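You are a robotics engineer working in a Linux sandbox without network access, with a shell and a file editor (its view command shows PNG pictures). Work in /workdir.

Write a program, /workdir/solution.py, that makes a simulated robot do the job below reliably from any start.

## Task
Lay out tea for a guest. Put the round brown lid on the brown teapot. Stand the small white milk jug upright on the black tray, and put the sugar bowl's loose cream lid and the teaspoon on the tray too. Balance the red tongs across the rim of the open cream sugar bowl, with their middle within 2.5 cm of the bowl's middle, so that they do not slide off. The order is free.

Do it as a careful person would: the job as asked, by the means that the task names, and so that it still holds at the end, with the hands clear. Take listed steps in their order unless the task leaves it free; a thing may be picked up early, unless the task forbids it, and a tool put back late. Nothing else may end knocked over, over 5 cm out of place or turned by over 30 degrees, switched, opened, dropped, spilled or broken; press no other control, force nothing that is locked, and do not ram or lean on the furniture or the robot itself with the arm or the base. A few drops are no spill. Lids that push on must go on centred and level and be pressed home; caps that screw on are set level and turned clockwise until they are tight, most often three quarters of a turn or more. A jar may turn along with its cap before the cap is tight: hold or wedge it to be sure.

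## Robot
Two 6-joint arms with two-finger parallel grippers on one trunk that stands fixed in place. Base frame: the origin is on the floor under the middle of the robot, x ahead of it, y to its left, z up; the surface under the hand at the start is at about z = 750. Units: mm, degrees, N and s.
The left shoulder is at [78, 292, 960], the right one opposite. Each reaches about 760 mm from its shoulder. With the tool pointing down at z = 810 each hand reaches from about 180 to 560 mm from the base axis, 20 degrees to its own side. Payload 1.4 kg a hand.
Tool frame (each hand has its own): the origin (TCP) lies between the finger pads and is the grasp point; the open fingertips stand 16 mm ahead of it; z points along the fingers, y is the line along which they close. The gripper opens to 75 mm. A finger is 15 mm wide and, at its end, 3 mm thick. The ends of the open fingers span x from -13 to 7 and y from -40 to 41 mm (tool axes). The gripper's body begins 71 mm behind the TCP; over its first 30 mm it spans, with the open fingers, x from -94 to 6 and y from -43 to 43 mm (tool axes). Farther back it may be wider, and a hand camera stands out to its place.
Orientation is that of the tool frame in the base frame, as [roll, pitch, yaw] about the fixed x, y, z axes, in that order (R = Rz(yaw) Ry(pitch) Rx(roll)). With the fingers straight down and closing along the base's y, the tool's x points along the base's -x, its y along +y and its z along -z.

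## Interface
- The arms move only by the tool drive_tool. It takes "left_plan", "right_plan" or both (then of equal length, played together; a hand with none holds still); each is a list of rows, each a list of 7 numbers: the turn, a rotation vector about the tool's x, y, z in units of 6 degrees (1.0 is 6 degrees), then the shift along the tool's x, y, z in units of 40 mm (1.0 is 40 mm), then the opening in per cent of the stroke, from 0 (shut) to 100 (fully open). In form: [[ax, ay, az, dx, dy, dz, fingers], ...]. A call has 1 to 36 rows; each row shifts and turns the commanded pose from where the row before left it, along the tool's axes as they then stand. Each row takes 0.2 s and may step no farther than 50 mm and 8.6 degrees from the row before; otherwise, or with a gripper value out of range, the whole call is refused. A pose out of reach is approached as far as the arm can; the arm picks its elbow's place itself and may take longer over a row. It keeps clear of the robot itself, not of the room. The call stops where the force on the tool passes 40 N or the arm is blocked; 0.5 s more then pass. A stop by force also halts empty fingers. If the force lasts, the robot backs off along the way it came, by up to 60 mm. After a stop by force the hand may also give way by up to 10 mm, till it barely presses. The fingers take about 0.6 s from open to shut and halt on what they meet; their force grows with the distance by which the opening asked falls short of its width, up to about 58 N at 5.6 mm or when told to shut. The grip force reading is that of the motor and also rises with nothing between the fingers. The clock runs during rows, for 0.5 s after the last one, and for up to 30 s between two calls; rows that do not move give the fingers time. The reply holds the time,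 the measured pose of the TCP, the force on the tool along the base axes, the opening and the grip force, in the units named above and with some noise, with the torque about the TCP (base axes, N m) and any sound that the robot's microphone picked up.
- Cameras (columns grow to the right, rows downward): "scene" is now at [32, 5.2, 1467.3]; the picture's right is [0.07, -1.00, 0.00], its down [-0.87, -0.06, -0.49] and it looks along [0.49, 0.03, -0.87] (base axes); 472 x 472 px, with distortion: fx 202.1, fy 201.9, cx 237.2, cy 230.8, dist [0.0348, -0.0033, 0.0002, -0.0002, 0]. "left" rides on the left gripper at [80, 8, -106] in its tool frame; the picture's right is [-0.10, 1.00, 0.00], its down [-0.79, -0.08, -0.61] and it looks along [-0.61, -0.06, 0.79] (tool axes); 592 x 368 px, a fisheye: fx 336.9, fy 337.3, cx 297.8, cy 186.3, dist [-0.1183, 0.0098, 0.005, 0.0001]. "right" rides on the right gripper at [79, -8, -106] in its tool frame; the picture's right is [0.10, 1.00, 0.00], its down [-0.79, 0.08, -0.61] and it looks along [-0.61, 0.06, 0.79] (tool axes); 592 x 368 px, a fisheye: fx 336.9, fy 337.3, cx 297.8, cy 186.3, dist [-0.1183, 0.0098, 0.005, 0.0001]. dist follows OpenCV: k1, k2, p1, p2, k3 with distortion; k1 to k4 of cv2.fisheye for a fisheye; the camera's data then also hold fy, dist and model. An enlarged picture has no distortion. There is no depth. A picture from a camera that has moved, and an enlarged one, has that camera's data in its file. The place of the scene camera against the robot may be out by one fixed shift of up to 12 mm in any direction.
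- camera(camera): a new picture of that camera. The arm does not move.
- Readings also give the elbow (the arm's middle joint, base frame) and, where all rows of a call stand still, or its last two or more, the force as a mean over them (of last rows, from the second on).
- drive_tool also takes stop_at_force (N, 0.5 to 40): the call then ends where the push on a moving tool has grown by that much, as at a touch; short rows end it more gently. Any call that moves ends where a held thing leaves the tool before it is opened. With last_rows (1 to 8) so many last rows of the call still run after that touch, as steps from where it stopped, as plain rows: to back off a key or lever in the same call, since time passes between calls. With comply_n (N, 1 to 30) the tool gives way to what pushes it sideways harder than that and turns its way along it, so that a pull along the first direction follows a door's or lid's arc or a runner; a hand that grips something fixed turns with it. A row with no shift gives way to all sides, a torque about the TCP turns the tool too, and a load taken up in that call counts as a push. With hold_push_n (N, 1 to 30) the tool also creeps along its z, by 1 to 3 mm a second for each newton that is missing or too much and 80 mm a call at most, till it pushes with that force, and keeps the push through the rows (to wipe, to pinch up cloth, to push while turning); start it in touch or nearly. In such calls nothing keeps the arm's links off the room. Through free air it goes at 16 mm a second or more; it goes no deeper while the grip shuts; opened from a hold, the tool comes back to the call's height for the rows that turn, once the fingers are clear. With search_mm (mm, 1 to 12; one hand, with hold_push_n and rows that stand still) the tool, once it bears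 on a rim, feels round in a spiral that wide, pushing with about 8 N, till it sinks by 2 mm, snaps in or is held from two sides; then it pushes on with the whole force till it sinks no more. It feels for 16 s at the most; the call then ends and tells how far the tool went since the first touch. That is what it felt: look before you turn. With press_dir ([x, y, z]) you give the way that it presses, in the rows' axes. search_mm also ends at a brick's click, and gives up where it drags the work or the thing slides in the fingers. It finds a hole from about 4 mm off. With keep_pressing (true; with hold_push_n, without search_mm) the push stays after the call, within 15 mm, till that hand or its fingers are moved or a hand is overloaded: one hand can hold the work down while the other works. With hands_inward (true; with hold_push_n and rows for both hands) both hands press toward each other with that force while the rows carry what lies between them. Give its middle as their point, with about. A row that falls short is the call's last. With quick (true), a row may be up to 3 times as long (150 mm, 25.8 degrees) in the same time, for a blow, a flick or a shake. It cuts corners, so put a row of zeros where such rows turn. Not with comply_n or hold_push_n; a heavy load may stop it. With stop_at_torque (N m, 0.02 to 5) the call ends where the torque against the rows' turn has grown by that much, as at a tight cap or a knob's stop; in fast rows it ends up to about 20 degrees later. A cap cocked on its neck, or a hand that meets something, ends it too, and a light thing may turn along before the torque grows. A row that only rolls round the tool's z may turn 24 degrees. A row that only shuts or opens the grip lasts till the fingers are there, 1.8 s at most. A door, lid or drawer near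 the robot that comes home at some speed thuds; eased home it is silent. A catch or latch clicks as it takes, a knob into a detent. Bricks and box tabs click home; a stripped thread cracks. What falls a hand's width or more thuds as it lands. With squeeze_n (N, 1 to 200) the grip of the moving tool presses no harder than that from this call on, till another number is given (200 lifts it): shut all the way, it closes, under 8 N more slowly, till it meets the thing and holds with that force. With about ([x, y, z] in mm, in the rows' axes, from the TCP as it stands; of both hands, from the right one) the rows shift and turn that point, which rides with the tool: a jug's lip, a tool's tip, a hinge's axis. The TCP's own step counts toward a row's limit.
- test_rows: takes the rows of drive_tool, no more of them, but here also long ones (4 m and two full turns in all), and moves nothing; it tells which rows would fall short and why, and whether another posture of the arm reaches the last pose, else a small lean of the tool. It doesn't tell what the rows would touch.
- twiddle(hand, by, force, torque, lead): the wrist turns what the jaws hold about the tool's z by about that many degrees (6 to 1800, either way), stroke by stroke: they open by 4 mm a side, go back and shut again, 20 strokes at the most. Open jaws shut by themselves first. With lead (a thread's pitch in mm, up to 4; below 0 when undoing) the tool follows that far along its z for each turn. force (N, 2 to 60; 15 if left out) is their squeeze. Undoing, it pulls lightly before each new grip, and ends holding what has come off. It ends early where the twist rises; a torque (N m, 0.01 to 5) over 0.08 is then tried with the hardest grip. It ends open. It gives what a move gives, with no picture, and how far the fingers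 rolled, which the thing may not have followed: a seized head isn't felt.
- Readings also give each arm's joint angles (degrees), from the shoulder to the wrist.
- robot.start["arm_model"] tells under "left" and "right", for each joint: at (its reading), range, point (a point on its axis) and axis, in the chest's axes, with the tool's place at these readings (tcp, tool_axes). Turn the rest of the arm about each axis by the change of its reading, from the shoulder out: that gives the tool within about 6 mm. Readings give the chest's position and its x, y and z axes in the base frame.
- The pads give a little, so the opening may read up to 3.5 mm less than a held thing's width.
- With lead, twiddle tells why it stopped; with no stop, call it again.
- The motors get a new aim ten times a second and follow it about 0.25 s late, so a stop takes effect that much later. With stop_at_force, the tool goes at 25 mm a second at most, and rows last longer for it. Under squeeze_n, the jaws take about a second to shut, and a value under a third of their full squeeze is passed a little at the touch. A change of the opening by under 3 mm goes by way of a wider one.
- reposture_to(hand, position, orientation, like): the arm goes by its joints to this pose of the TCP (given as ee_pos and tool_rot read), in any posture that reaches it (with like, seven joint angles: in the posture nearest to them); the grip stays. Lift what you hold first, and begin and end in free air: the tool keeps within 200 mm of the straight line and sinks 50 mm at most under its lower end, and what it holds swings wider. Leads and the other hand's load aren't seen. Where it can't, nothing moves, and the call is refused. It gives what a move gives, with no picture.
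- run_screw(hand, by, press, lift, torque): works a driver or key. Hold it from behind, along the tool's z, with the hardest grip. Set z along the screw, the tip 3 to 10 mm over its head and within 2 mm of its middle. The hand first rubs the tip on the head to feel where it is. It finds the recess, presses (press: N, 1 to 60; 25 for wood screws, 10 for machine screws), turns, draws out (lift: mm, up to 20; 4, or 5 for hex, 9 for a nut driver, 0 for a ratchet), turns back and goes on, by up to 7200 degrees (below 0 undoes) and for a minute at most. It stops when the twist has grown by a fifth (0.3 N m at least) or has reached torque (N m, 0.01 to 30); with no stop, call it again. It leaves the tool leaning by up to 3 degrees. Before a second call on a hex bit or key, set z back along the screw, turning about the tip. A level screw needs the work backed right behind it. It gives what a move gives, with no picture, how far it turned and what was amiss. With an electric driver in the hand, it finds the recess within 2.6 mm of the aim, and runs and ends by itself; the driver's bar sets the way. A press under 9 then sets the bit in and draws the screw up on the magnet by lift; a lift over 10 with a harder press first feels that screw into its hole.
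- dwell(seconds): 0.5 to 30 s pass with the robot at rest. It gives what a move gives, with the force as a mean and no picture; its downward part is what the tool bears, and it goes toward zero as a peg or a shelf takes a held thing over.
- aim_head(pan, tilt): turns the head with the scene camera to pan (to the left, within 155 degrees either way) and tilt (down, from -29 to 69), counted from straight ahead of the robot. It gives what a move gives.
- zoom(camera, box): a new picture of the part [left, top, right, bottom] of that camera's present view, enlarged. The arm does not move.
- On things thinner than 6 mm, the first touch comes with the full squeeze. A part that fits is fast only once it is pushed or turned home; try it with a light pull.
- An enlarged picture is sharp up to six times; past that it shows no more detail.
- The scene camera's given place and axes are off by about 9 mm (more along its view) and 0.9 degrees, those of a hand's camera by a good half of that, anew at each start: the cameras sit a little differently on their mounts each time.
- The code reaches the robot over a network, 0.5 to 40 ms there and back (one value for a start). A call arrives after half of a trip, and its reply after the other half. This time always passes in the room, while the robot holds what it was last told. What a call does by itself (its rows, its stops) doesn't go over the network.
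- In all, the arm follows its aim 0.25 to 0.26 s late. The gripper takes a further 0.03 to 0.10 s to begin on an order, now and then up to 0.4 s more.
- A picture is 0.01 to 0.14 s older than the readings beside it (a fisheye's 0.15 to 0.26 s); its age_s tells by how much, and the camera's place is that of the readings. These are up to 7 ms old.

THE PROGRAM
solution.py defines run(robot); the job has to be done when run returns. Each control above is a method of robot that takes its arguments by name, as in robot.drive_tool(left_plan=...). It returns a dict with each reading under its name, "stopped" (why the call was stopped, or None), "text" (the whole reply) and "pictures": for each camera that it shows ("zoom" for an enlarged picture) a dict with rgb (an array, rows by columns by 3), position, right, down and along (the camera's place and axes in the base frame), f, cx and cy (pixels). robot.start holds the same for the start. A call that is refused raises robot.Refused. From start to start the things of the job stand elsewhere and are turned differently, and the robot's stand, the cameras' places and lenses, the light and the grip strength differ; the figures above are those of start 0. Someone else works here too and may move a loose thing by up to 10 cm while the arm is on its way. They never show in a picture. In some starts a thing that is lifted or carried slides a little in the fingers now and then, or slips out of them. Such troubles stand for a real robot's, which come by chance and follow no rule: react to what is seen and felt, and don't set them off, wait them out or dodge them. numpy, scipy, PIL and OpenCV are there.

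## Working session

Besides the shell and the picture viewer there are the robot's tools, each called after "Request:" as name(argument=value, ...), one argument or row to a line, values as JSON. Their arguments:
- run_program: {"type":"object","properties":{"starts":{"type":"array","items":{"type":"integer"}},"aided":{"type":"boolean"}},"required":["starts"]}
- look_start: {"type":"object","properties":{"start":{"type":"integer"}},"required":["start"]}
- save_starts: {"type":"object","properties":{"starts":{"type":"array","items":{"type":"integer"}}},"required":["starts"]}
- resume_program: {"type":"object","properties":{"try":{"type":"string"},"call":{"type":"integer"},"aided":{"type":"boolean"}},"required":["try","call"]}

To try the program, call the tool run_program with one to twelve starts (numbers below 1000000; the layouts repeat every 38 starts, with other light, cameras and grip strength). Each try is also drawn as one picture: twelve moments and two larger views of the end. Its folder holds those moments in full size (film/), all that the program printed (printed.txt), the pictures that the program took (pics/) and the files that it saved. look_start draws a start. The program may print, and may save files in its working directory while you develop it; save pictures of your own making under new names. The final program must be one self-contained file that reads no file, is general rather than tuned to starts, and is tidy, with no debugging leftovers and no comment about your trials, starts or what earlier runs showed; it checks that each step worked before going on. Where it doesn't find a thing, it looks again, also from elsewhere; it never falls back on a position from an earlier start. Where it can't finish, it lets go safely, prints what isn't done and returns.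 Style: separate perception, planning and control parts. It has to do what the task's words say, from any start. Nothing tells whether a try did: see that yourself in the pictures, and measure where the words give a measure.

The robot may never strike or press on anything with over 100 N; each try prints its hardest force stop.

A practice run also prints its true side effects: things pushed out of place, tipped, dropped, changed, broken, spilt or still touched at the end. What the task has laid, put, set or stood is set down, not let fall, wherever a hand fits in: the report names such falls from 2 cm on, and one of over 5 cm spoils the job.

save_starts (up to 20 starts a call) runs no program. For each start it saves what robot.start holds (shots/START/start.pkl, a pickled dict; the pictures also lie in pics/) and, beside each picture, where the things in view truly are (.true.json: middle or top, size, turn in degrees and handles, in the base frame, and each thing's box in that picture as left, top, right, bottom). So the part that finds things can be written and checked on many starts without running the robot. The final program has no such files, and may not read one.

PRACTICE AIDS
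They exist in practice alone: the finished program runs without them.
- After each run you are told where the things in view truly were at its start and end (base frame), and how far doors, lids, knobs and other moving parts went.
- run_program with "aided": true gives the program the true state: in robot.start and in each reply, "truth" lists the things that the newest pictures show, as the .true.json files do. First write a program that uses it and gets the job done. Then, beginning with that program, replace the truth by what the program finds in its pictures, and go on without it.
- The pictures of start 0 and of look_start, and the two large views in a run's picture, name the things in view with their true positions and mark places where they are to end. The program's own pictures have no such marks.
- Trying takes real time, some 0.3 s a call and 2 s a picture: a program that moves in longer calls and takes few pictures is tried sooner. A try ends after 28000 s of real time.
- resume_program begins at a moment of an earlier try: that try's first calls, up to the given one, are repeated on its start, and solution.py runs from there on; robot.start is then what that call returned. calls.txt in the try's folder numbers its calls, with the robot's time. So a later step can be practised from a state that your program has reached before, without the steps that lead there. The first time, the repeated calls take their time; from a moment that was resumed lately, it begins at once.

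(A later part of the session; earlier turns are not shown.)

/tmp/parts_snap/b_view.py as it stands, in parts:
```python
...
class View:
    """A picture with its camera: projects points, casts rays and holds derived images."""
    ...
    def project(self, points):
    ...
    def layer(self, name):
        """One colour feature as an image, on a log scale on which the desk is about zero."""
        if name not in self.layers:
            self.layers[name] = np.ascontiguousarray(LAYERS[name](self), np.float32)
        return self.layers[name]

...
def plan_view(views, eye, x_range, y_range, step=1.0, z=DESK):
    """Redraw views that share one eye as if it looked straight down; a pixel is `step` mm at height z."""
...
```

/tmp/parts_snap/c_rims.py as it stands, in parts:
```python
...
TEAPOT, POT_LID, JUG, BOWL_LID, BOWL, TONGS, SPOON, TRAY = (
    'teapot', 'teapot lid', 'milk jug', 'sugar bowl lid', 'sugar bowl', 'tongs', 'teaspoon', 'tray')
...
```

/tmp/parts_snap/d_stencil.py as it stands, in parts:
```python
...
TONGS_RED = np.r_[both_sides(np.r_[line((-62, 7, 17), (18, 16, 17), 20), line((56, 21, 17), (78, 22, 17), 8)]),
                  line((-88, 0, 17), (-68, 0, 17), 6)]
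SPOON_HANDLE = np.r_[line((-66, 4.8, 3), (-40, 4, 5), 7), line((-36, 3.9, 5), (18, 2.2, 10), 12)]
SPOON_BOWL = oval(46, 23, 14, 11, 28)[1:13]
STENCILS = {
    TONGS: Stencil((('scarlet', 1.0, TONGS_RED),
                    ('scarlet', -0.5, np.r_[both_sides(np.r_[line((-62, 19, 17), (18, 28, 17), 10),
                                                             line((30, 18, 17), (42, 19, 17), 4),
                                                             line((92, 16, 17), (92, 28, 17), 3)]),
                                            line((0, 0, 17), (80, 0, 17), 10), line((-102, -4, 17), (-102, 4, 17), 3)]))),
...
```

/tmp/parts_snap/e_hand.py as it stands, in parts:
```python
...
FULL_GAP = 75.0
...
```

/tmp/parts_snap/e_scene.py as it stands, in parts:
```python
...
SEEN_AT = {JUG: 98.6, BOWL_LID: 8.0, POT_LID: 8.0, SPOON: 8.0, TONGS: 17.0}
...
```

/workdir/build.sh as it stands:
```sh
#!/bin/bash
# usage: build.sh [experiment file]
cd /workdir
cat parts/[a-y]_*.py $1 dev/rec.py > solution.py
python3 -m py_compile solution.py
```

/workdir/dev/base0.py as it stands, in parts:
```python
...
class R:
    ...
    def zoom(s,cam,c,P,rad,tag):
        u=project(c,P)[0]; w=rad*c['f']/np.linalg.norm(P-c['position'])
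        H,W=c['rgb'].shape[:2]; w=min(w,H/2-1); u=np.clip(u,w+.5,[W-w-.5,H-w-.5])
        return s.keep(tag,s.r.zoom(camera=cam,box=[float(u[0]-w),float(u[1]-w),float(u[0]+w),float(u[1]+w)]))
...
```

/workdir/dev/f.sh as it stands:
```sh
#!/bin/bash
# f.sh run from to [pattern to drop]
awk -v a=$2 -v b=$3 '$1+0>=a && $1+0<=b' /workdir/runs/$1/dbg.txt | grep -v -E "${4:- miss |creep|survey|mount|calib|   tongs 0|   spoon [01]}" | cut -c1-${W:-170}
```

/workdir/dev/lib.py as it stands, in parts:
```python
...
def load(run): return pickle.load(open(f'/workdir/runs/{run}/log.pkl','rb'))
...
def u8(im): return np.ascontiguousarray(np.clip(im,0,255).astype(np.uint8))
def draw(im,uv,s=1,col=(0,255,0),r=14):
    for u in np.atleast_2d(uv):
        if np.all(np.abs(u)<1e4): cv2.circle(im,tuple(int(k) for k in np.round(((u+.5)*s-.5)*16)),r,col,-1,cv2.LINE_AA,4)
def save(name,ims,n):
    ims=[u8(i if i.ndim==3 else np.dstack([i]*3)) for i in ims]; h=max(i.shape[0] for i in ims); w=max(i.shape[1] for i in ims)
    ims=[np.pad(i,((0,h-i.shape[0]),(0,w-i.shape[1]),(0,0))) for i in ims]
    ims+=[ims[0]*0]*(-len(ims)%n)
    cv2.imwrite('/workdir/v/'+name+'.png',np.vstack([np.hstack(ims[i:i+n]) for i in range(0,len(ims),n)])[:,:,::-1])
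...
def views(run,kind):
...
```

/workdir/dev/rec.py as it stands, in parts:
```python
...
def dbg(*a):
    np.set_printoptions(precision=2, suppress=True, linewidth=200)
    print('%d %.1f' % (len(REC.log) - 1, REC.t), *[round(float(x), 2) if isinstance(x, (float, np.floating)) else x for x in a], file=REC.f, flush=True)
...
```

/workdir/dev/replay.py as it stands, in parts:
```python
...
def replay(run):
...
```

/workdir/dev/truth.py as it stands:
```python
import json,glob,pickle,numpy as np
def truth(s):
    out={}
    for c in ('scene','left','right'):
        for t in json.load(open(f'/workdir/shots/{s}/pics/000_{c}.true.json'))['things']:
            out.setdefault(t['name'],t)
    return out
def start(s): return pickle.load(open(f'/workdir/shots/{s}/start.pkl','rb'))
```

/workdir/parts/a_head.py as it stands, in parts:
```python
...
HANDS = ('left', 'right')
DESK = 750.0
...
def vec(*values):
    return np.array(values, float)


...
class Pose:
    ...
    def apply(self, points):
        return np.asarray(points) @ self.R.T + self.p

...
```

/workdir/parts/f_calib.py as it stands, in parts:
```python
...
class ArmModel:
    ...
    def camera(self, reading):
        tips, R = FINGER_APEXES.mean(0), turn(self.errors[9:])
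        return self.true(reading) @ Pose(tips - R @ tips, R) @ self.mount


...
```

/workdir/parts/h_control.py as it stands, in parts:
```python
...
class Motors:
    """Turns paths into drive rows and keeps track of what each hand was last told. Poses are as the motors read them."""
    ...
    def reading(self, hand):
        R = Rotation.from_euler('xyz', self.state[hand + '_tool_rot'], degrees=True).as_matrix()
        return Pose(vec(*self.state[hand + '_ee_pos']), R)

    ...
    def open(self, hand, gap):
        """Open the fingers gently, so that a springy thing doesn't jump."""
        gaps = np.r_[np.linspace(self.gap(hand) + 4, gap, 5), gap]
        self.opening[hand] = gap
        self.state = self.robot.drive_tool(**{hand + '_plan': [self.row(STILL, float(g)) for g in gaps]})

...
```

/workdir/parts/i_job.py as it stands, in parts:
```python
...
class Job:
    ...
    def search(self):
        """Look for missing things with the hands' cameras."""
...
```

View /workdir/v/a.png

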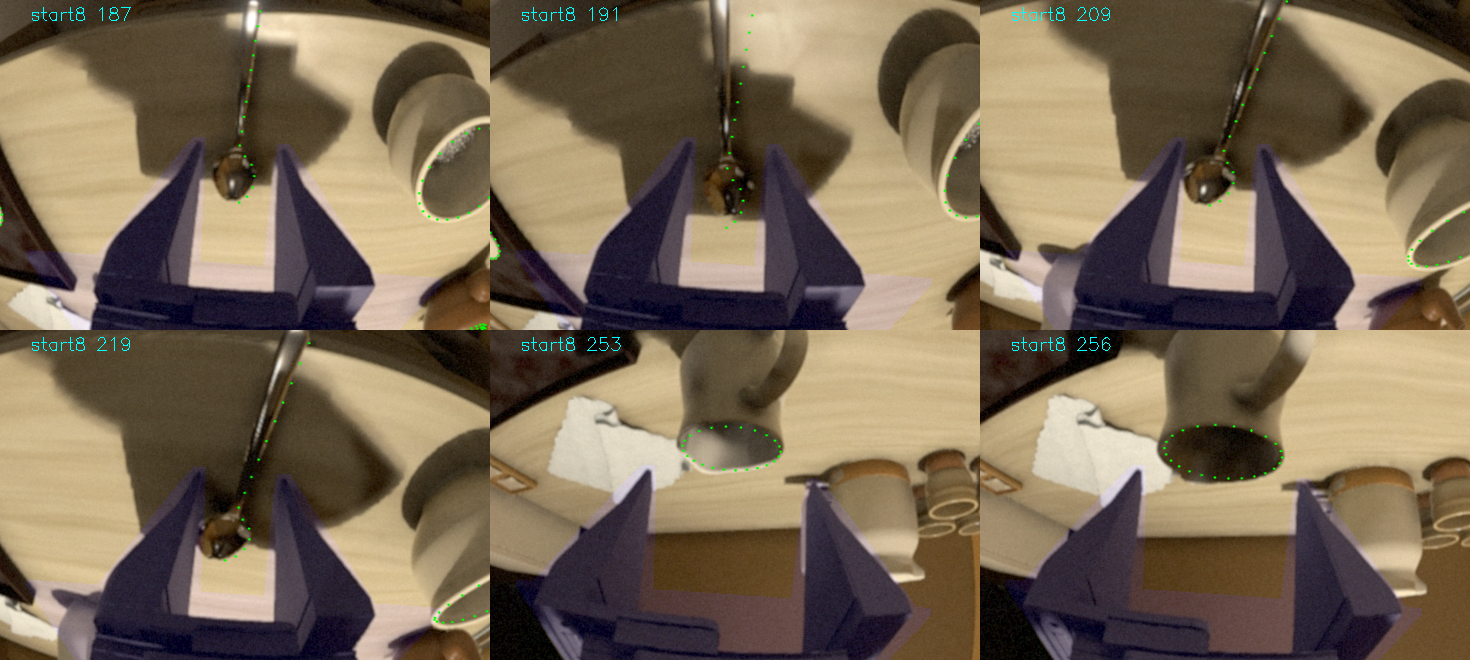

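```bash
cd /workdir && cat > dev/e20.py <<'E'

def run(robot):
    m = Motors.__new__(Motors); m.robot = robot; robot_state = robot.dwell(seconds=0.5); m.state = robot_state
    m.aim = {h: m.reading(h) for h in HANDS}; m.opening = dict.fromkeys(HANDS, FULL_GAP)
    import re
    for k in range(7):
        r = robot.camera(camera='right')
        sc = View(robot.camera(camera='scene')['pictures']['scene']); u = sc.project(vec(535, -30, 840))
        robot.zoom(camera='scene', box=[u[0]-35, u[1]-35, u[0]+35, u[1]+35])
        dbg(k, m.reading('right').p, m.state['right_wrist_force'])
        R = m.reading('right').R; d = R.T @ vec(0.5, -0.4, -5)
        m.state = robot.drive_tool(right_plan=[[0, 0, 0, *(d / 40).tolist(), 100]])
E
./build.sh dev/e20.py; sed -n '254,260p' runs/016_start8/calls.txt | cut -c1-200
```

```text
254 272.3 s drive_tool
255 273.4 s dwell
256 273.4 s camera
257 274.6 s drive_tool
258 275.6 s drive_tool
259 276.5 s drive_tool
260 277.4 s drive_tool
```

Request:
resume_program(
  try="016_start8",
  call=256,
  aided=true,
)

```text
start 8: the program ran to its end; ended at 280 s after 29 calls; force stops 0; side effects: none; picture: runs/017_start8/film.png
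truly, at the start (base frame, mm): teapot lid middle [510.0, 230.0, 770.0], turned -90.0 degrees; teapot middle [577.0, 383.0, 797.0], turned -8.0 degrees; milk jug middle [524.0, -26.0, 800.0], turned 137.0 degrees; tea tray top [410.0, -270.0, 755.0], turned -90.0 degrees; sugar bowl lid middle [563.0, 126.0, 768.0], turned 35.0 degrees; teaspoon middle [310.0, 97.0, 757.0], turned -8.0 degrees; tongs middle [354.0, 441.0, 765.0], turned -90.0 degrees; sugar bowl middle [311.0, 226.0, 782.0], turned 149.0 degrees; leather tray middle [410.0, -270.0, 761.0], turned -90.0 degrees; top desk drawer middle [459.0, 80.0, 613.0], slid to 0.0 (shut 0.0, open 360.0)
truly, at the end (base frame, mm): teapot lid middle [579.0, 384.0, 854.0], turned -53.0 degrees; teapot middle [577.0, 383.0, 797.0], turned -8.0 degrees; milk jug middle [524.0, -26.0, 800.0], turned 137.0 degrees; tea tray top [410.0, -270.0, 755.0], turned -90.0 degrees; sugar bowl lid middle [375.0, -187.0, 773.0], turned -29.0 degrees; teaspoon middle [417.0, -368.0, 762.0], turned 10.0 degrees; tongs middle [354.0, 441.0, 765.0], turned -90.0 degrees; sugar bowl middle [311.0, 226.0, 782.0], turned 149.0 degrees; top desk drawer middle [459.0, 80.0, 613.0], slid to 0.0 (shut 0.0, open 360.0); leather tray middle [410.0, -270.0, 761.0], turned -90.0 degrees; cleaning cloth middle [695.0, -261.0, 755.0], its own corners [[547.0, -212.0, 751.0], [683.0, -395.0, 751.0], [826.0, -320.0, 754.0], [694.0, -142.0, 773.0]], 66% lying open; electric kettle middle [811.0, 60.0, 824.0], turned -99.0 degrees; kettle lid middle [813.0, 76.0, 896.0], turned to 0.0 degrees (shut 0.0, open 80.0); stoneware cup middle [769.0, 187.0, 785.0], turned 111.0 degrees; stoneware cup middle [769.0, 275.0, 785.0], turned 44.0 degrees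; stoneware cup middle [868.0, 187.0, 785.0], turned -23.0 degrees
truly, parts that move: top desk drawer slides from 0 (shut) to 360 (open) mm: 0 at the start, 0 to 0 on the way, 0 at the end; kettle lid turns from 0 (shut) to 80 (open) degrees: 0 at the start, 0 to 0 on the way, 0 at the end; earbud case lid turns from 0 (shut) to 100 (open) degrees: -0 at the start, -0 to -0 on the way, -0 at the end; middle desk drawer slides from 0 (shut) to 360 (open) mm: 0 at the start, 0 to 0 on the way, 0 at the end; kettle switch turns from 0 (shut) to 14 (open) degrees: 0 at the start, 0 to 0 on the way, 0 at the end
```

```bash
cd /workdir/dev && cat ../runs/017_start8/dbg.txt; cat > t21.py <<'E'
from lib import *
L=load('017_start8'); ims=[]; zs=[]
for t,d in L[1:]:
    if 'right' in d['pictures']: ims.append(cv2.resize(u8((d['pictures']['right']['rgb']/255)**.6*255)[20:230,160:430],None,fx=1.8,fy=1.8))
    if 'zoom' in d['pictures']: zs.append(cv2.resize(u8((d['pictures']['zoom']['rgb']/255)**.6*255),(378,378)))
save('a',[ims[i] for i in (0,3,6)]+[zs[i] for i in (0,3,6)],3)
E
python3 t21.py; python3 - <<'E'
import pickle
L=pickle.load(open('/workdir/runs/016_start8/log.pkl','rb'))
for i in range(254,260):
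    d=L[i][1]
    print(i,d.get('right_ee_pos'),d.get('right_tool_rot'),d.get('right_wrist_force'),d.get('right_finger_gap'),d.get('right_joint angles'), d['args'] if i==257 else '')
E
```

```text
4 274.4 0 [533.2 -35.2 879.1] [-5.7, -4.3, -0.4]
8 275.3 1 [534.6 -34.2 874.8] [-5.1, -4.1, 0.0]
12 276.1 2 [536.9 -32.6 872.8] [-1.4, -0.2, 0.9]
16 277.0 3 [538.  -32.3 868.9] [-1.4, -0.6, 0.7]
20 277.9 4 [538.7 -32.6 865.2] [0.3, 0.2, 1.7]
24 278.7 5 [538.5 -33.3 859.3] [-1.2, 0.4, 1.7]
28 279.6 6 [539.8 -33.3 855.6] [-0.7, -0.4, 1.8]
254 [533.2, -35.3, 879.2] [-178.1, 35.7, 158.9] [-9.8, -5.9, -0.9] 75.1 [34.9, 53.5, 0.0, 51.9, 54.3, 120.1, 51.1] 
255 [533.2, -35.3, 879.4] [-178.1, 35.7, 158.9] [-5.9, -4.0, -1.0] 75.1 [34.9, 53.5, 0.0, 51.9, 54.4, 120.1, 51.1] 
256 None None None None None 
257 [542.7, -36.1, 867.7] [-177.9, 37.8, 159.5] [7.3, 7.9, 8.2] 75.1 [34.8, 54.4, 0.0, 53.7, 49.9, 121.6, 49.7] {'right_plan': [[-0.01956866732193661, 0.0037749104939910354, 0.004502184956521154, 0.1271209828482, -0.0005173021418023894, 0.23973164539984992, 100.0], [-0.019568667321936562, 0.003774910493991047, 0.004502184956521392, 0.1270258316045954, -0.0010685274973127434, 0.23978025365335184, 100.0], [-0.019568667321936867, 0.00377491049399081, 0.00450218495652132, 0.1269304014788304, -0.0016198063396224427, 0.23982769459710768, 100.0]]}
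258 [552.9, -40.2, 866.2] [179.6, 40.7, 157.1] [3.7, 2.9, 10.5] 75.1 [34.2, 52.7, 0.0, 58.4, 43.5, 122.9, 49.3] 
259 [553.5, -39.7, 864.9] [178.9, 40.9, 156.7] [-3.9, -4.4, 12.1] 75.1 [34.2, 52.4, 0.0, 59.5, 42.3, 122.8, 49.4] 
```

View /workdir/v/a.png

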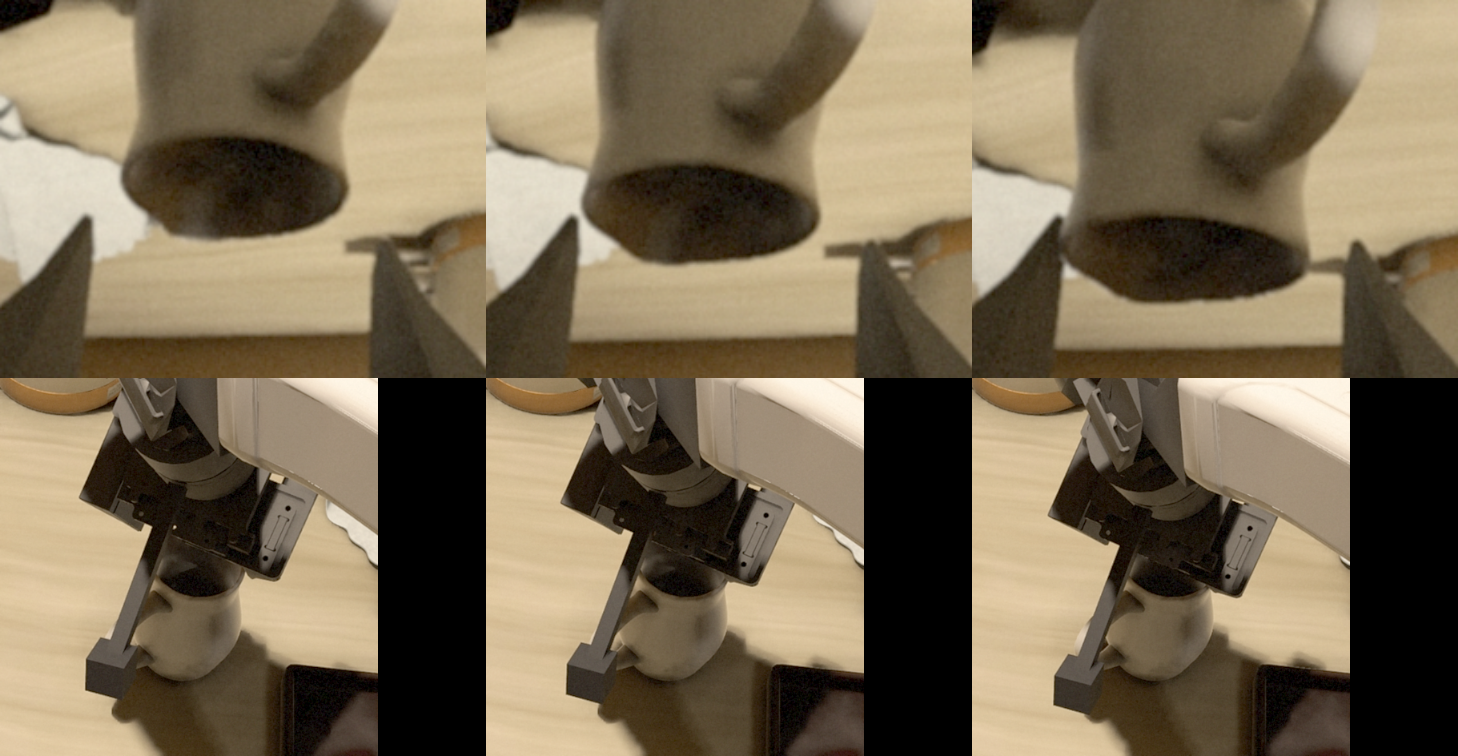

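```bash
cd /workdir && for s in 2 5 6 7 9; do echo "== $s"; W=150 dev/f.sh 016_start$s 40 900 | grep -E 'MOVE t(easp|ongs)|locate t(easp|ongs)|SETBACK|touch|TRUE sugar bowl \[|stop:' | grep -v -E '^[0-9]+ [0-9.]+   locate [a-z]+ (1|0\.[6-9])' ; done
```

```text
== 2
141 137.6   touch 5.27
154 147.9 MOVE teaspoon right 3.88 True 10.0 [384.37 -29.2  767.85] [ 419.31 -369.55  755.  ]
168 167.2   touch -0.91
189 188.5   touch -2.45
229 231.1   touch 1.22
242 238.9 MOVE teaspoon right 8.7 True 5.0 [234.35  73.14 767.96] [ 437.31 -367.98  755.  ]
249 254.6   locate teaspoon 0.57 [ 7.33 -2.44  0.  ] -8.12
256 259.9   touch 0.42
259 261.6   locate teaspoon 0.38 [ 1.56 -9.11  0.  ] 0.0
259 261.6 SETBACK the teaspoon is not where it was
270 268.8 MOVE tongs left 2.19 True 5.0 [318.77 320.02 773.96] [368.69 102.96 809.  ]
298 304.6   touch -4.6
311 312.8 MOVE teaspoon left 11.78 False 5.0 [234.31  74.87 767.96] [390. -30. 750.]
314 326.9   locate teaspoon 0.47 [19.33 -2.22  0.  ] -6.0
314 326.9 SETBACK the teaspoon is not where it was
== 5
43 45.7 SETBACK the teapot lid is not where it was
236 212.8   touch 6.99
249 222.9 MOVE teaspoon right 3.34 True 10.0 [293.33 -37.9  767.85] [ 404.91 -376.88  755.  ]
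264 244.0   touch -1.26
285 264.1   touch -3.08
327 308.0   touch 0.26
340 315.5 MOVE tongs left 2.21 True 10.0 [385.45 447.6  773.85] [337.45 132.45 809.  ]
347 328.4   locate tongs 0.54 [-0.22  0.    0.  ] 0.0
351 331.1   locate tongs 0.45 [0.67 0.44 0.  ] 0.0
351 331.1 SETBACK the tongs is not where it was
362 335.7 MOVE tongs left 2.66 True -5.0 [385.47 450.2  773.96] [337.35 132.44 809.  ]
365 345.7   locate tongs 0.55 [-3.33  0.    0.  ] -0.75
369 348.4   locate tongs 0.52 [0.44 2.   0.  ] -0.62
374 351.8   locate tongs 0.44 [0.44 0.22 0.  ] 0.0
374 351.8 SETBACK the tongs is not where it was
385 356.5 MOVE tongs left 2.94 True 20.0 [384.95 445.95 773.4 ] [337.34 132.45 809.  ]
392 369.5   locate tongs 0.45 [0. 6. 0.] 0.0
392 369.5 SETBACK the tongs is not where it was
403 374.1 MOVE tongs left 3.25 True 20.0 [385.9  445.94 773.4 ] [337.36 132.45 809.  ]
406 384.4   locate tongs 0.58 [-3.11  7.78  0.  ] -0.75
410 387.1   locate tongs 0.49 [-0.44  0.44  0.  ] 0.0
410 387.1 SETBACK the tongs is not where it was
421 391.8 MOVE tongs left 3.68 True 30.0 [385.41 444.33 772.66] [337.62 132.45 809.  ]
428 404.9   locate tongs 0.43 [-0.67  4.67  0.  ] -0.62
428 404.9 SETBACK the tongs is not where it was
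== 6
174 170.8   touch 5.27
187 180.9 MOVE teaspoon right 7.57 True 25.0 [455.32  81.03 767.06] [ 353.61 -384.32  755.  ]
190 193.4   locate teaspoon 0.58 [-7.11 10.67  0.  ] 2.25
201 201.7   touch 8.38
223 223.9   touch -9.17
268 269.2   touch -4.93
281 276.9 MOVE tongs left 2.65 True 5.0 [467.33 319.98 773.96] [318.23 123.2  809.  ]
284 290.1   locate tongs 0.18 [24.67  0.    0.  ] -2.25
284 290.1 SETBACK the tongs is not where it was
295 297.2 MOVE tongs left 5.31 True -5.0 [519.74 292.95 773.96] [318.23 123.21 809.  ]
298 310.0   locate tongs 0.56 [-4.   -2.22  0.  ] -0.75
323 334.4   touch 2.45
336 341.9 MOVE teaspoon left 13.29 False 0.0 [233.69  74.21 768.  ] [420.   0. 750.]
343 357.9   locate teaspoon 0.31 [6.   8.67 0.  ] -6.88
343 357.9 SETBACK the teaspoon is not where it was
354 365.0 MOVE teaspoon left 12.95 False 0.0 [233.74  74.21 768.  ] [420.   0. 750.]
360 380.5   locate teaspoon 0.3 [ 6.89 10.67  0.  ] -8.12
360 380.5 SETBACK the teaspoon is not where it was
371 387.6 MOVE teaspoon left 12.97 False -20.0 [233.96  70.8  767.4 ] [420. -30. 750.]
374 401.0   locate teaspoon 0.55 [18.89 24.22  0.  ] -5.25
377 403.2   locate teaspoon 0.49 [10.44 -7.33  0.  ] 6.88
377 403.2 SETBACK the teaspoon is not where it was
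388 410.4 MOVE teaspoon right 13.73 True 25.0 [235.09  56.04 767.06] [ 376.66 -385.05  755.  ]
391 423.8   locate teaspoon 0.4 [15.11 -5.56  0.  ] 7.5
391 423.8 SETBACK the teaspoon is not where it was
403 438.9       stop: reach, approached as far as the arm can: row 10 (row 10: joint 4 at its end (1 is at the shoulder); short by 22.0 mm and 3.0 deg
406 445.6       stop: f reach, approached as far as the arm can: row 3 (row 3: joint 4 at its end (1 is at the shoulder); short by 19.0 mm and 3.0 deg
409 452.8       stop: f reach, approached as far as the arm can: row 4 (row 4: joint 4 at its end (1 is at the shoulder); short by 23.0 mm and 4.0 deg
412 459.6       stop: f reach, approached as far as the arm can: row 2 (row 2: joint 4 at its end (1 is at the shoulder); short by 10.0 mm and 2.0 deg
415 466.4       stop: f reach, approached as far as the arm can: row 3 (row 3: joint 4 at its end (1 is at the shoulder); short by 32.0 mm and 3.0 deg
419 477.4       stop: reach, approached as far as the arm can: row 10 (row 10: joint 4 at its end (1 is at the shoulder); short by 10.0 mm and 1.0 deg
422 484.7       stop: f reach, approached as far as the arm can: row 2 (row 2: joint 4 at its end (1 is at the shoulder); short by 17.0 mm and 2.0 deg
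== 7
140 134.3   touch 10.06
153 144.4 MOVE teaspoon right 3.96 True 5.0 [314.23 -36.28 767.96] [ 351.7  -355.72  755.  ]
156 155.0   locate teaspoon 0.54 [0.22 0.89 0.  ] 3.0
160 157.8   locate teaspoon 0.58 [9.33 4.44 0.  ] 5.0
167 162.9   touch -1.32
171 166.4       stop: stopped in row 1 (right hand): the held thing left the tool; the commanded pose is now the measured one
188 183.0   touch -2.88
230 227.5   touch -0.25
243 234.6 MOVE tongs left 8.69 True 10.0 [326.67 278.18 773.85] [280.06  59.54 809.  ]
246 247.2   locate tongs 0.51 [-0.22 -2.67  0.  ] -1.5
250 250.0   locate tongs 0.56 [-0.89 -3.33  0.  ] 0.62
254 252.7   locate tongs 0.45 [0.   0.89 0.  ] 0.0
254 252.7 SETBACK the tongs is not where it was
265 259.8 MOVE tongs left 8.83 True 0.0 [326.67 276.44 774.  ] [280.86  59.12 809.  ]
268 272.6   locate tongs 0.59 [-0.67 -8.22  0.  ] -0.75
272 275.3   locate tongs 0.49 [-0.22  2.89  0.  ] 0.0
272 275.3 SETBACK the tongs is not where it was
283 282.4 MOVE tongs left 9.58 True 20.0 [325.97 279.83 773.4 ] [280.06  59.5  809.  ]
286 295.4   locate tongs 0.56 [-0.67 -2.22  0.  ] -0.75
290 298.2   locate tongs 0.54 [ 0.   -4.44  0.  ] 0.0
294 300.9   locate tongs 0.48 [0.44 0.   0.  ] -0.5
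294 300.9 SETBACK the tongs is not where it was
305 308.0 MOVE tongs left 9.7 True 5.0 [326.67 275.57 773.96] [283.4   68.77 809.  ]
332 342.4   touch -4.41
345 352.9 MOVE teaspoon left 16.59 False -5.0 [218.15  10.26 767.96] [450.   0. 750.]
348 366.6   locate teaspoon 0.58 [17.56 22.67  0.  ] 7.5
349        TRUE sugar bowl [299.  71. 782.   0.] 115.0 
350        TRUE sugar bowl [304.  79. 782.   0.] 114.0 
352 369.6   locate teaspoon 0.56 [ 3.11 12.67  0.  ] -7.5
353        TRUE sugar bowl [307.  88. 782.   0.] 109.0 
356 372.5   touch 9.93
360        TRUE sugar bowl [308.  90. 782.   0.] 109.0 
360 376.2 SETBACK the teaspoon is not in the hand (0 mm between the fingers)
371 383.3 MOVE teaspoon left 15.48 False -15.0 [217.93  22.58 767.66] [420.   0. 750.]
378 400.1   locate teaspoon 0.59 [ 4.   -6.67  0.  ] 3.75
384 404.5   touch 4.54
387 406.2   locate teaspoon 0.57 [-3.33 -6.67  0.  ] -6.5
388 408.4 SETBACK the teaspoon is not in the hand (0 mm between the fingers)
399 415.5 MOVE teaspoon left 16.23 False -5.0 [218.15  10.26 767.96] [420.   0. 750.]
406 432.4   locate teaspoon 0.58 [ 1.33 12.67  0.  ] -7.5
413 437.5   touch 2.93
417 441.6 SETBACK the teaspoon is not in the hand (0 mm between the fingers)
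428 448.7 MOVE teaspoon left 17.66 False -15.0 [217.93  22.58 767.66] [420.   0. 750.]
439 468.0   touch 10.42
443 471.7 SETBACK the teaspoon is not in the hand (0 mm between the fingers)
454 478.7 MOVE teaspoon right 19.45 False 10.0 [217.89   9.4  767.85] [420.   0. 750.]
455 491.6       stop: ut of reach, approached as far as the arm can: row 27 (row 27: the arm would meet the robot's body; short by 10.0 mm and 0.0 deg
455 491.6 SETBACK the right arm was stopped
== 9
187 167.1   touch 8.65
200 177.5 MOVE teaspoon right 5.65 True 15.0 [275.41 -36.38 767.66] [ 354.93 -371.08  755.  ]
215 200.2   touch -0.5
235 219.8   touch -1.9
274 261.8   touch 3.08
287 269.3 MOVE tongs left 2.18 True 5.0 [355.45 344.68 773.96] [347.53 121.22 809.  ]
294 282.0   locate tongs 0.55 [0.22 1.78 0.  ] 0.0
298 284.8   locate tongs 0.5 [0.44 0.89 0.  ] 0.5
298 284.8 SETBACK the tongs is not where it was
309 289.5 MOVE tongs left 2.64 True 15.0 [355.08 343.   773.66] [347.43 121.19 809.  ]
320 305.0   locate tongs 0.51 [0. 0. 0.] 0.5
338 324.8   touch -3.09
```

```bash
cd /workdir/dev && (for s in 2 5 6; do python3 -c "
from replay import replay; replay('016_start$s')" >/dev/null; done) & cd /workdir/dev; (for s in 7 9; do python3 -c "
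from replay import replay; replay('016_start$s')" >/dev/null; done; for s in 1 2 4; do python3 -c "
from replay import replay; replay('015_start$s')" >/dev/null; done); wait; cat > t22.py <<'E'
from lib import *
ims=[]
for run in ['016_start2','016_start6','016_start7']:
    o=list(views(run,'plan'))[-1]; v=o['view']; im=u8((v.rgb/255)**.7*255)
    for p,s in STENCILS[SPOON].search(v,DESK,np.arange(0,360,5.),count=8):
        u=v.project(p.p); draw(im,v.project(p.apply(np.r_[SPOON_HANDLE,SPOON_BOWL]))[::3]); cv2.putText(im,'%.2f'%s,(int(u[0]),int(u[1])),0,.6,(0,255,255),2)
    ims.append(im[330:,350:])
save('a',ims,1)
E
python3 t22.py
```

```text
(no output)
```

View /workdir/v/a.png

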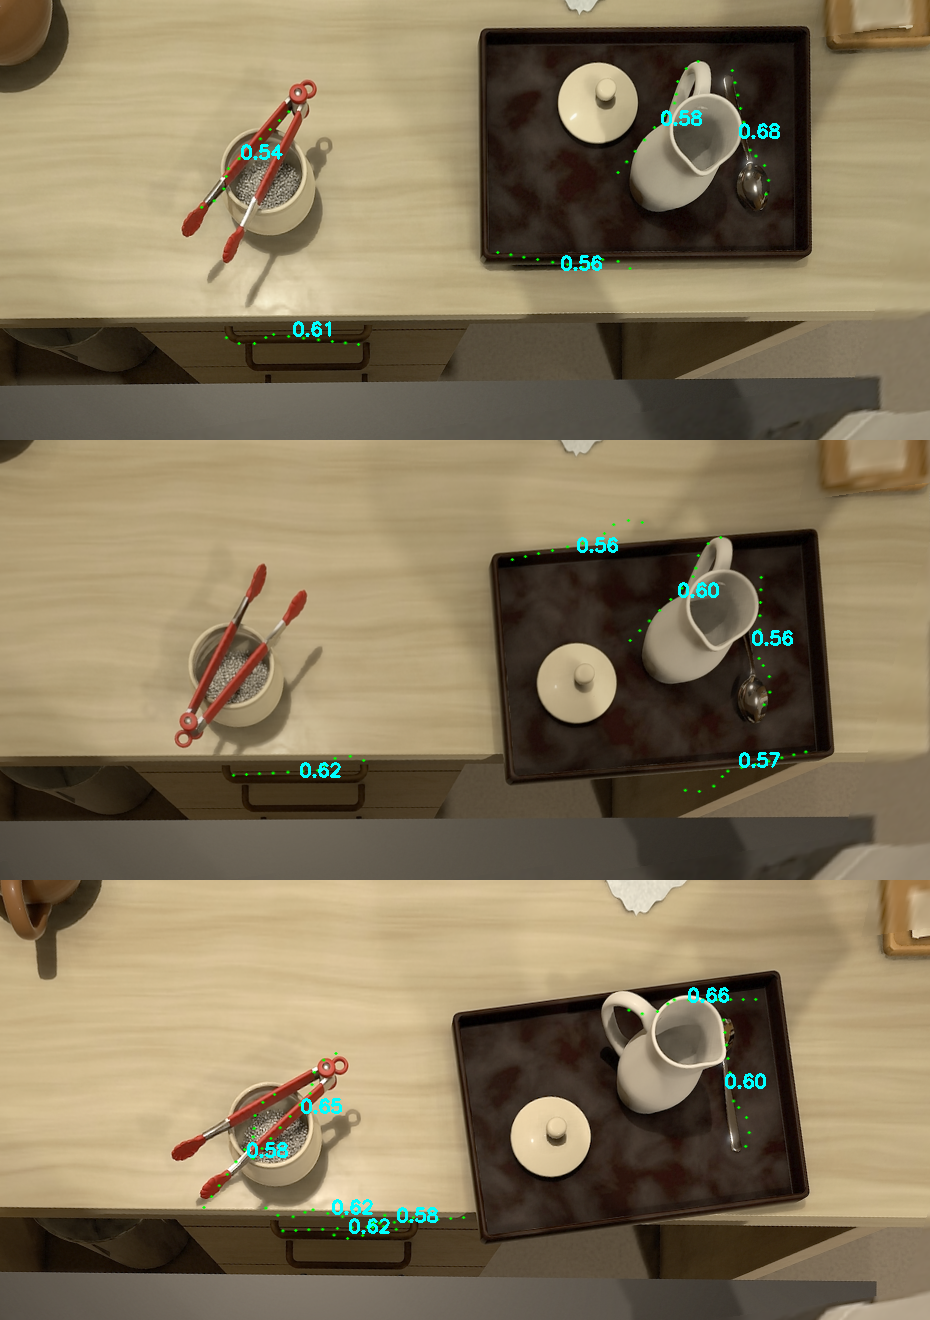

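```bash
cd /workdir/dev && cat > t23.py <<'E'
from lib import *
ims=[]
for run,i in [('016_start5',351),('016_start5',428),('016_start7',254),('016_start9',298),('015_start2',305)]:
    o=[o for o in views(run,'hand') if o['i']==i][0]; view=o['view']; g=o['things'][TONGS]; x,y,z=g.p
    plan = plan_view([view], view.pose.p, (x - 80, x + 80), (y - 130, y + 130), z=z + SEEN_AT[TONGS])
    im=u8((plan.rgb/255)**.6*255); draw(im,plan.project(g.apply(TONGS_RED))[::2],r=8)
    ims+=[im,plan.layer('red')*200,plan.layer('scarlet')*255]
    print(np.percentile(plan.layer('red')[plan.valid],[50,90,95,99]))
save('a',ims[0::3]+ims[1::3]+ims[2::3],5)
E
python3 t23.py; cd ..; W=130 dev/f.sh 016_start5 54 205 ' miss |creep|survey|   tongs 0|   spoon [01]|held' | grep -v -E 'TRUE.* 8[6-9][2-9]\. ' | head -90
```

```text
[0.01 0.39 0.67 0.96]
[0.04 0.37 0.66 0.96]
[0.02 0.32 0.69 1.03]
[0.01 0.36 0.68 0.96]
[0.03 0.43 0.77 1.02]
54 50.9 MOVE teapot lid left 2.22 True 45.0 [491.52 228.76 790.07] [669.44 436.96 834.  ]
57 59.9   locate teapot lid 0.89 [ 1.12 -0.62 -0.54] [ 0.01 -0.01]
60 62.2   locate teapot lid 0.87 [-0.72  0.76  0.75] [-0.01 -0.  ]
64 65.0   locate teapot lid 0.78 [ 0.86 -0.24 -0.05] [-0.01 -0.01]
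64 65.0 pad at [ 0.89 -1.21 11.97]
65        TRUE teapot lid [495. 234. 770.   0.] 146.0 
65 66.7 gap 18.6
66        TRUE teapot lid [486. 236. 789.   2.] 146.0 
67        TRUE teapot lid [486. 236. 790.   2.] 146.0 
68 68.8 carry 1.78 [669.44 436.96 834.  ] 93.39
71 75.5   locate teapot 0.75 [-3.07 -0.1  -1.5 ] [ 0.01 -0.01]
78 80.4   locate teapot 0.85 [ 0.55 -0.72  1.48] [ 0.   -0.01]
83        TRUE teapot lid [660. 449. 870.   1.] 158.0 [ -3.23   9.61 870.  ]
90 89.4   rim 2.71 ahead [0.99 0.15] 2.11
101 97.2   lid above -0.12
103        TRUE teapot lid [660. 443. 871.   1.] 158.0 [ -3.23   3.61 871.  ]
105 99.7   locate teapot 0.89 [ 0.15 -1.65 -1.  ] [-0.   -0.01]
105 99.7   rim 3.7 ahead [0.99 0.14] 1.98
106        TRUE teapot lid [658. 440. 861.   1.] 157.0 [ -5.23   0.61 861.  ]
107        TRUE teapot lid [651. 439. 861.   1.] 157.0 [-12.23  -0.39 861.  ]
113        TRUE teapot lid [654. 440. 861.   1.] 157.0 [ -9.23   0.61 861.  ]
115 106.9   lid above -0.14
119 109.6   locate teapot 0.87 [-0.27  0.36 -0.26] [ 0.   -0.01]
119 109.6   rim 4.54 ahead [0.99 0.16] 2.11
120        TRUE teapot lid [653. 439. 861.   1.] 157.0 [-10.23  -0.39 861.  ]
121        TRUE teapot lid [646. 437. 861.   1.] 157.0 [-17.23  -2.39 861.  ]
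130 117.6   lid above -0.37
132        TRUE teapot lid [661. 441. 871.   1.] 157.0 [ -2.23   1.61 871.  ]
134 120.0   locate teapot 0.81 [-0.05  0.43 -0.03] [ 0.01 -0.01]
134 120.0   rim 4.28 ahead [0.99 0.16] 2.26
140        TRUE teapot lid [655. 439. 870.   2.] 157.0 [ -8.23  -0.39 870.  ]
144        TRUE teapot lid [654. 438. 861.   2.] 157.0 [ -9.23  -1.39 861.  ]
145        TRUE teapot lid [656. 439. 861.   2.] 157.0 [ -7.23  -0.39 861.  ]
146        TRUE teapot lid [657. 439. 861.   2.] 157.0 [ -6.23  -0.39 861.  ]
146 128.7   lid above -0.74
147        TRUE teapot lid [658. 439. 870.   2.] 157.0 [ -5.23  -0.39 870.  ]
148        TRUE teapot lid [660. 440. 870.   2.] 157.0 [ -3.23   0.61 870.  ]
150 131.1   locate teapot 0.84 [-0.71  0.61  0.15] [ 0.   -0.01]
150 131.1   rim 4.53 ahead [0.99 0.15] 2.13
151        TRUE teapot lid [655. 439. 861.   1.] 156.0 [ -8.23  -0.39 861.  ]
152        TRUE teapot lid [648. 439. 861.   1.] 156.0 [-15.23  -0.39 861.  ]
161        TRUE teapot lid [651. 441. 861.   1.] 156.0 [-12.23   1.61 861.  ]
162 139.9   lid above 0.11
164        TRUE teapot lid [659. 444. 871.   1.] 157.0 [ -4.23   4.61 871.  ]
166 142.4   locate teapot 0.86 [ 0.56 -1.18  0.32] [ 0.   -0.01]
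166 142.4   rim 4.15 ahead [0.99 0.14] 2.38
167        TRUE teapot lid [653. 440. 861.   1.] 157.0 [-10.23   0.61 861.  ]
168        TRUE teapot lid [651. 438. 861.   2.] 157.0 [-12.23  -1.39 861.  ]
174 148.2   lid above 3.67
176        TRUE teapot lid [659. 438. 858.  19.] 152.0 [ -4.23  -1.39 858.  ]
179 153.4   check lid 0.67 5.79 [ 0.76 -3.97  5.57] 0.8 [ 0.3  -5.26  5.  ]
190 158.8 MOVE teapot lid left 0.64 True 45.0 [664.5  437.42 873.24] [671.4  438.99 833.17]
193 169.1   locate teapot lid 0.54 [11.31 -5.77 -7.97] [0.02 0.02]
199 173.7   check lid 0.58 3.18 [-2.52 -8.44  2.67] 0.72 [ 2.58 -3.54  2.73]
200        TRUE teapot lid [660. 439. 858.  17.] 150.0 [ -3.23  -0.39 858.  ]
```

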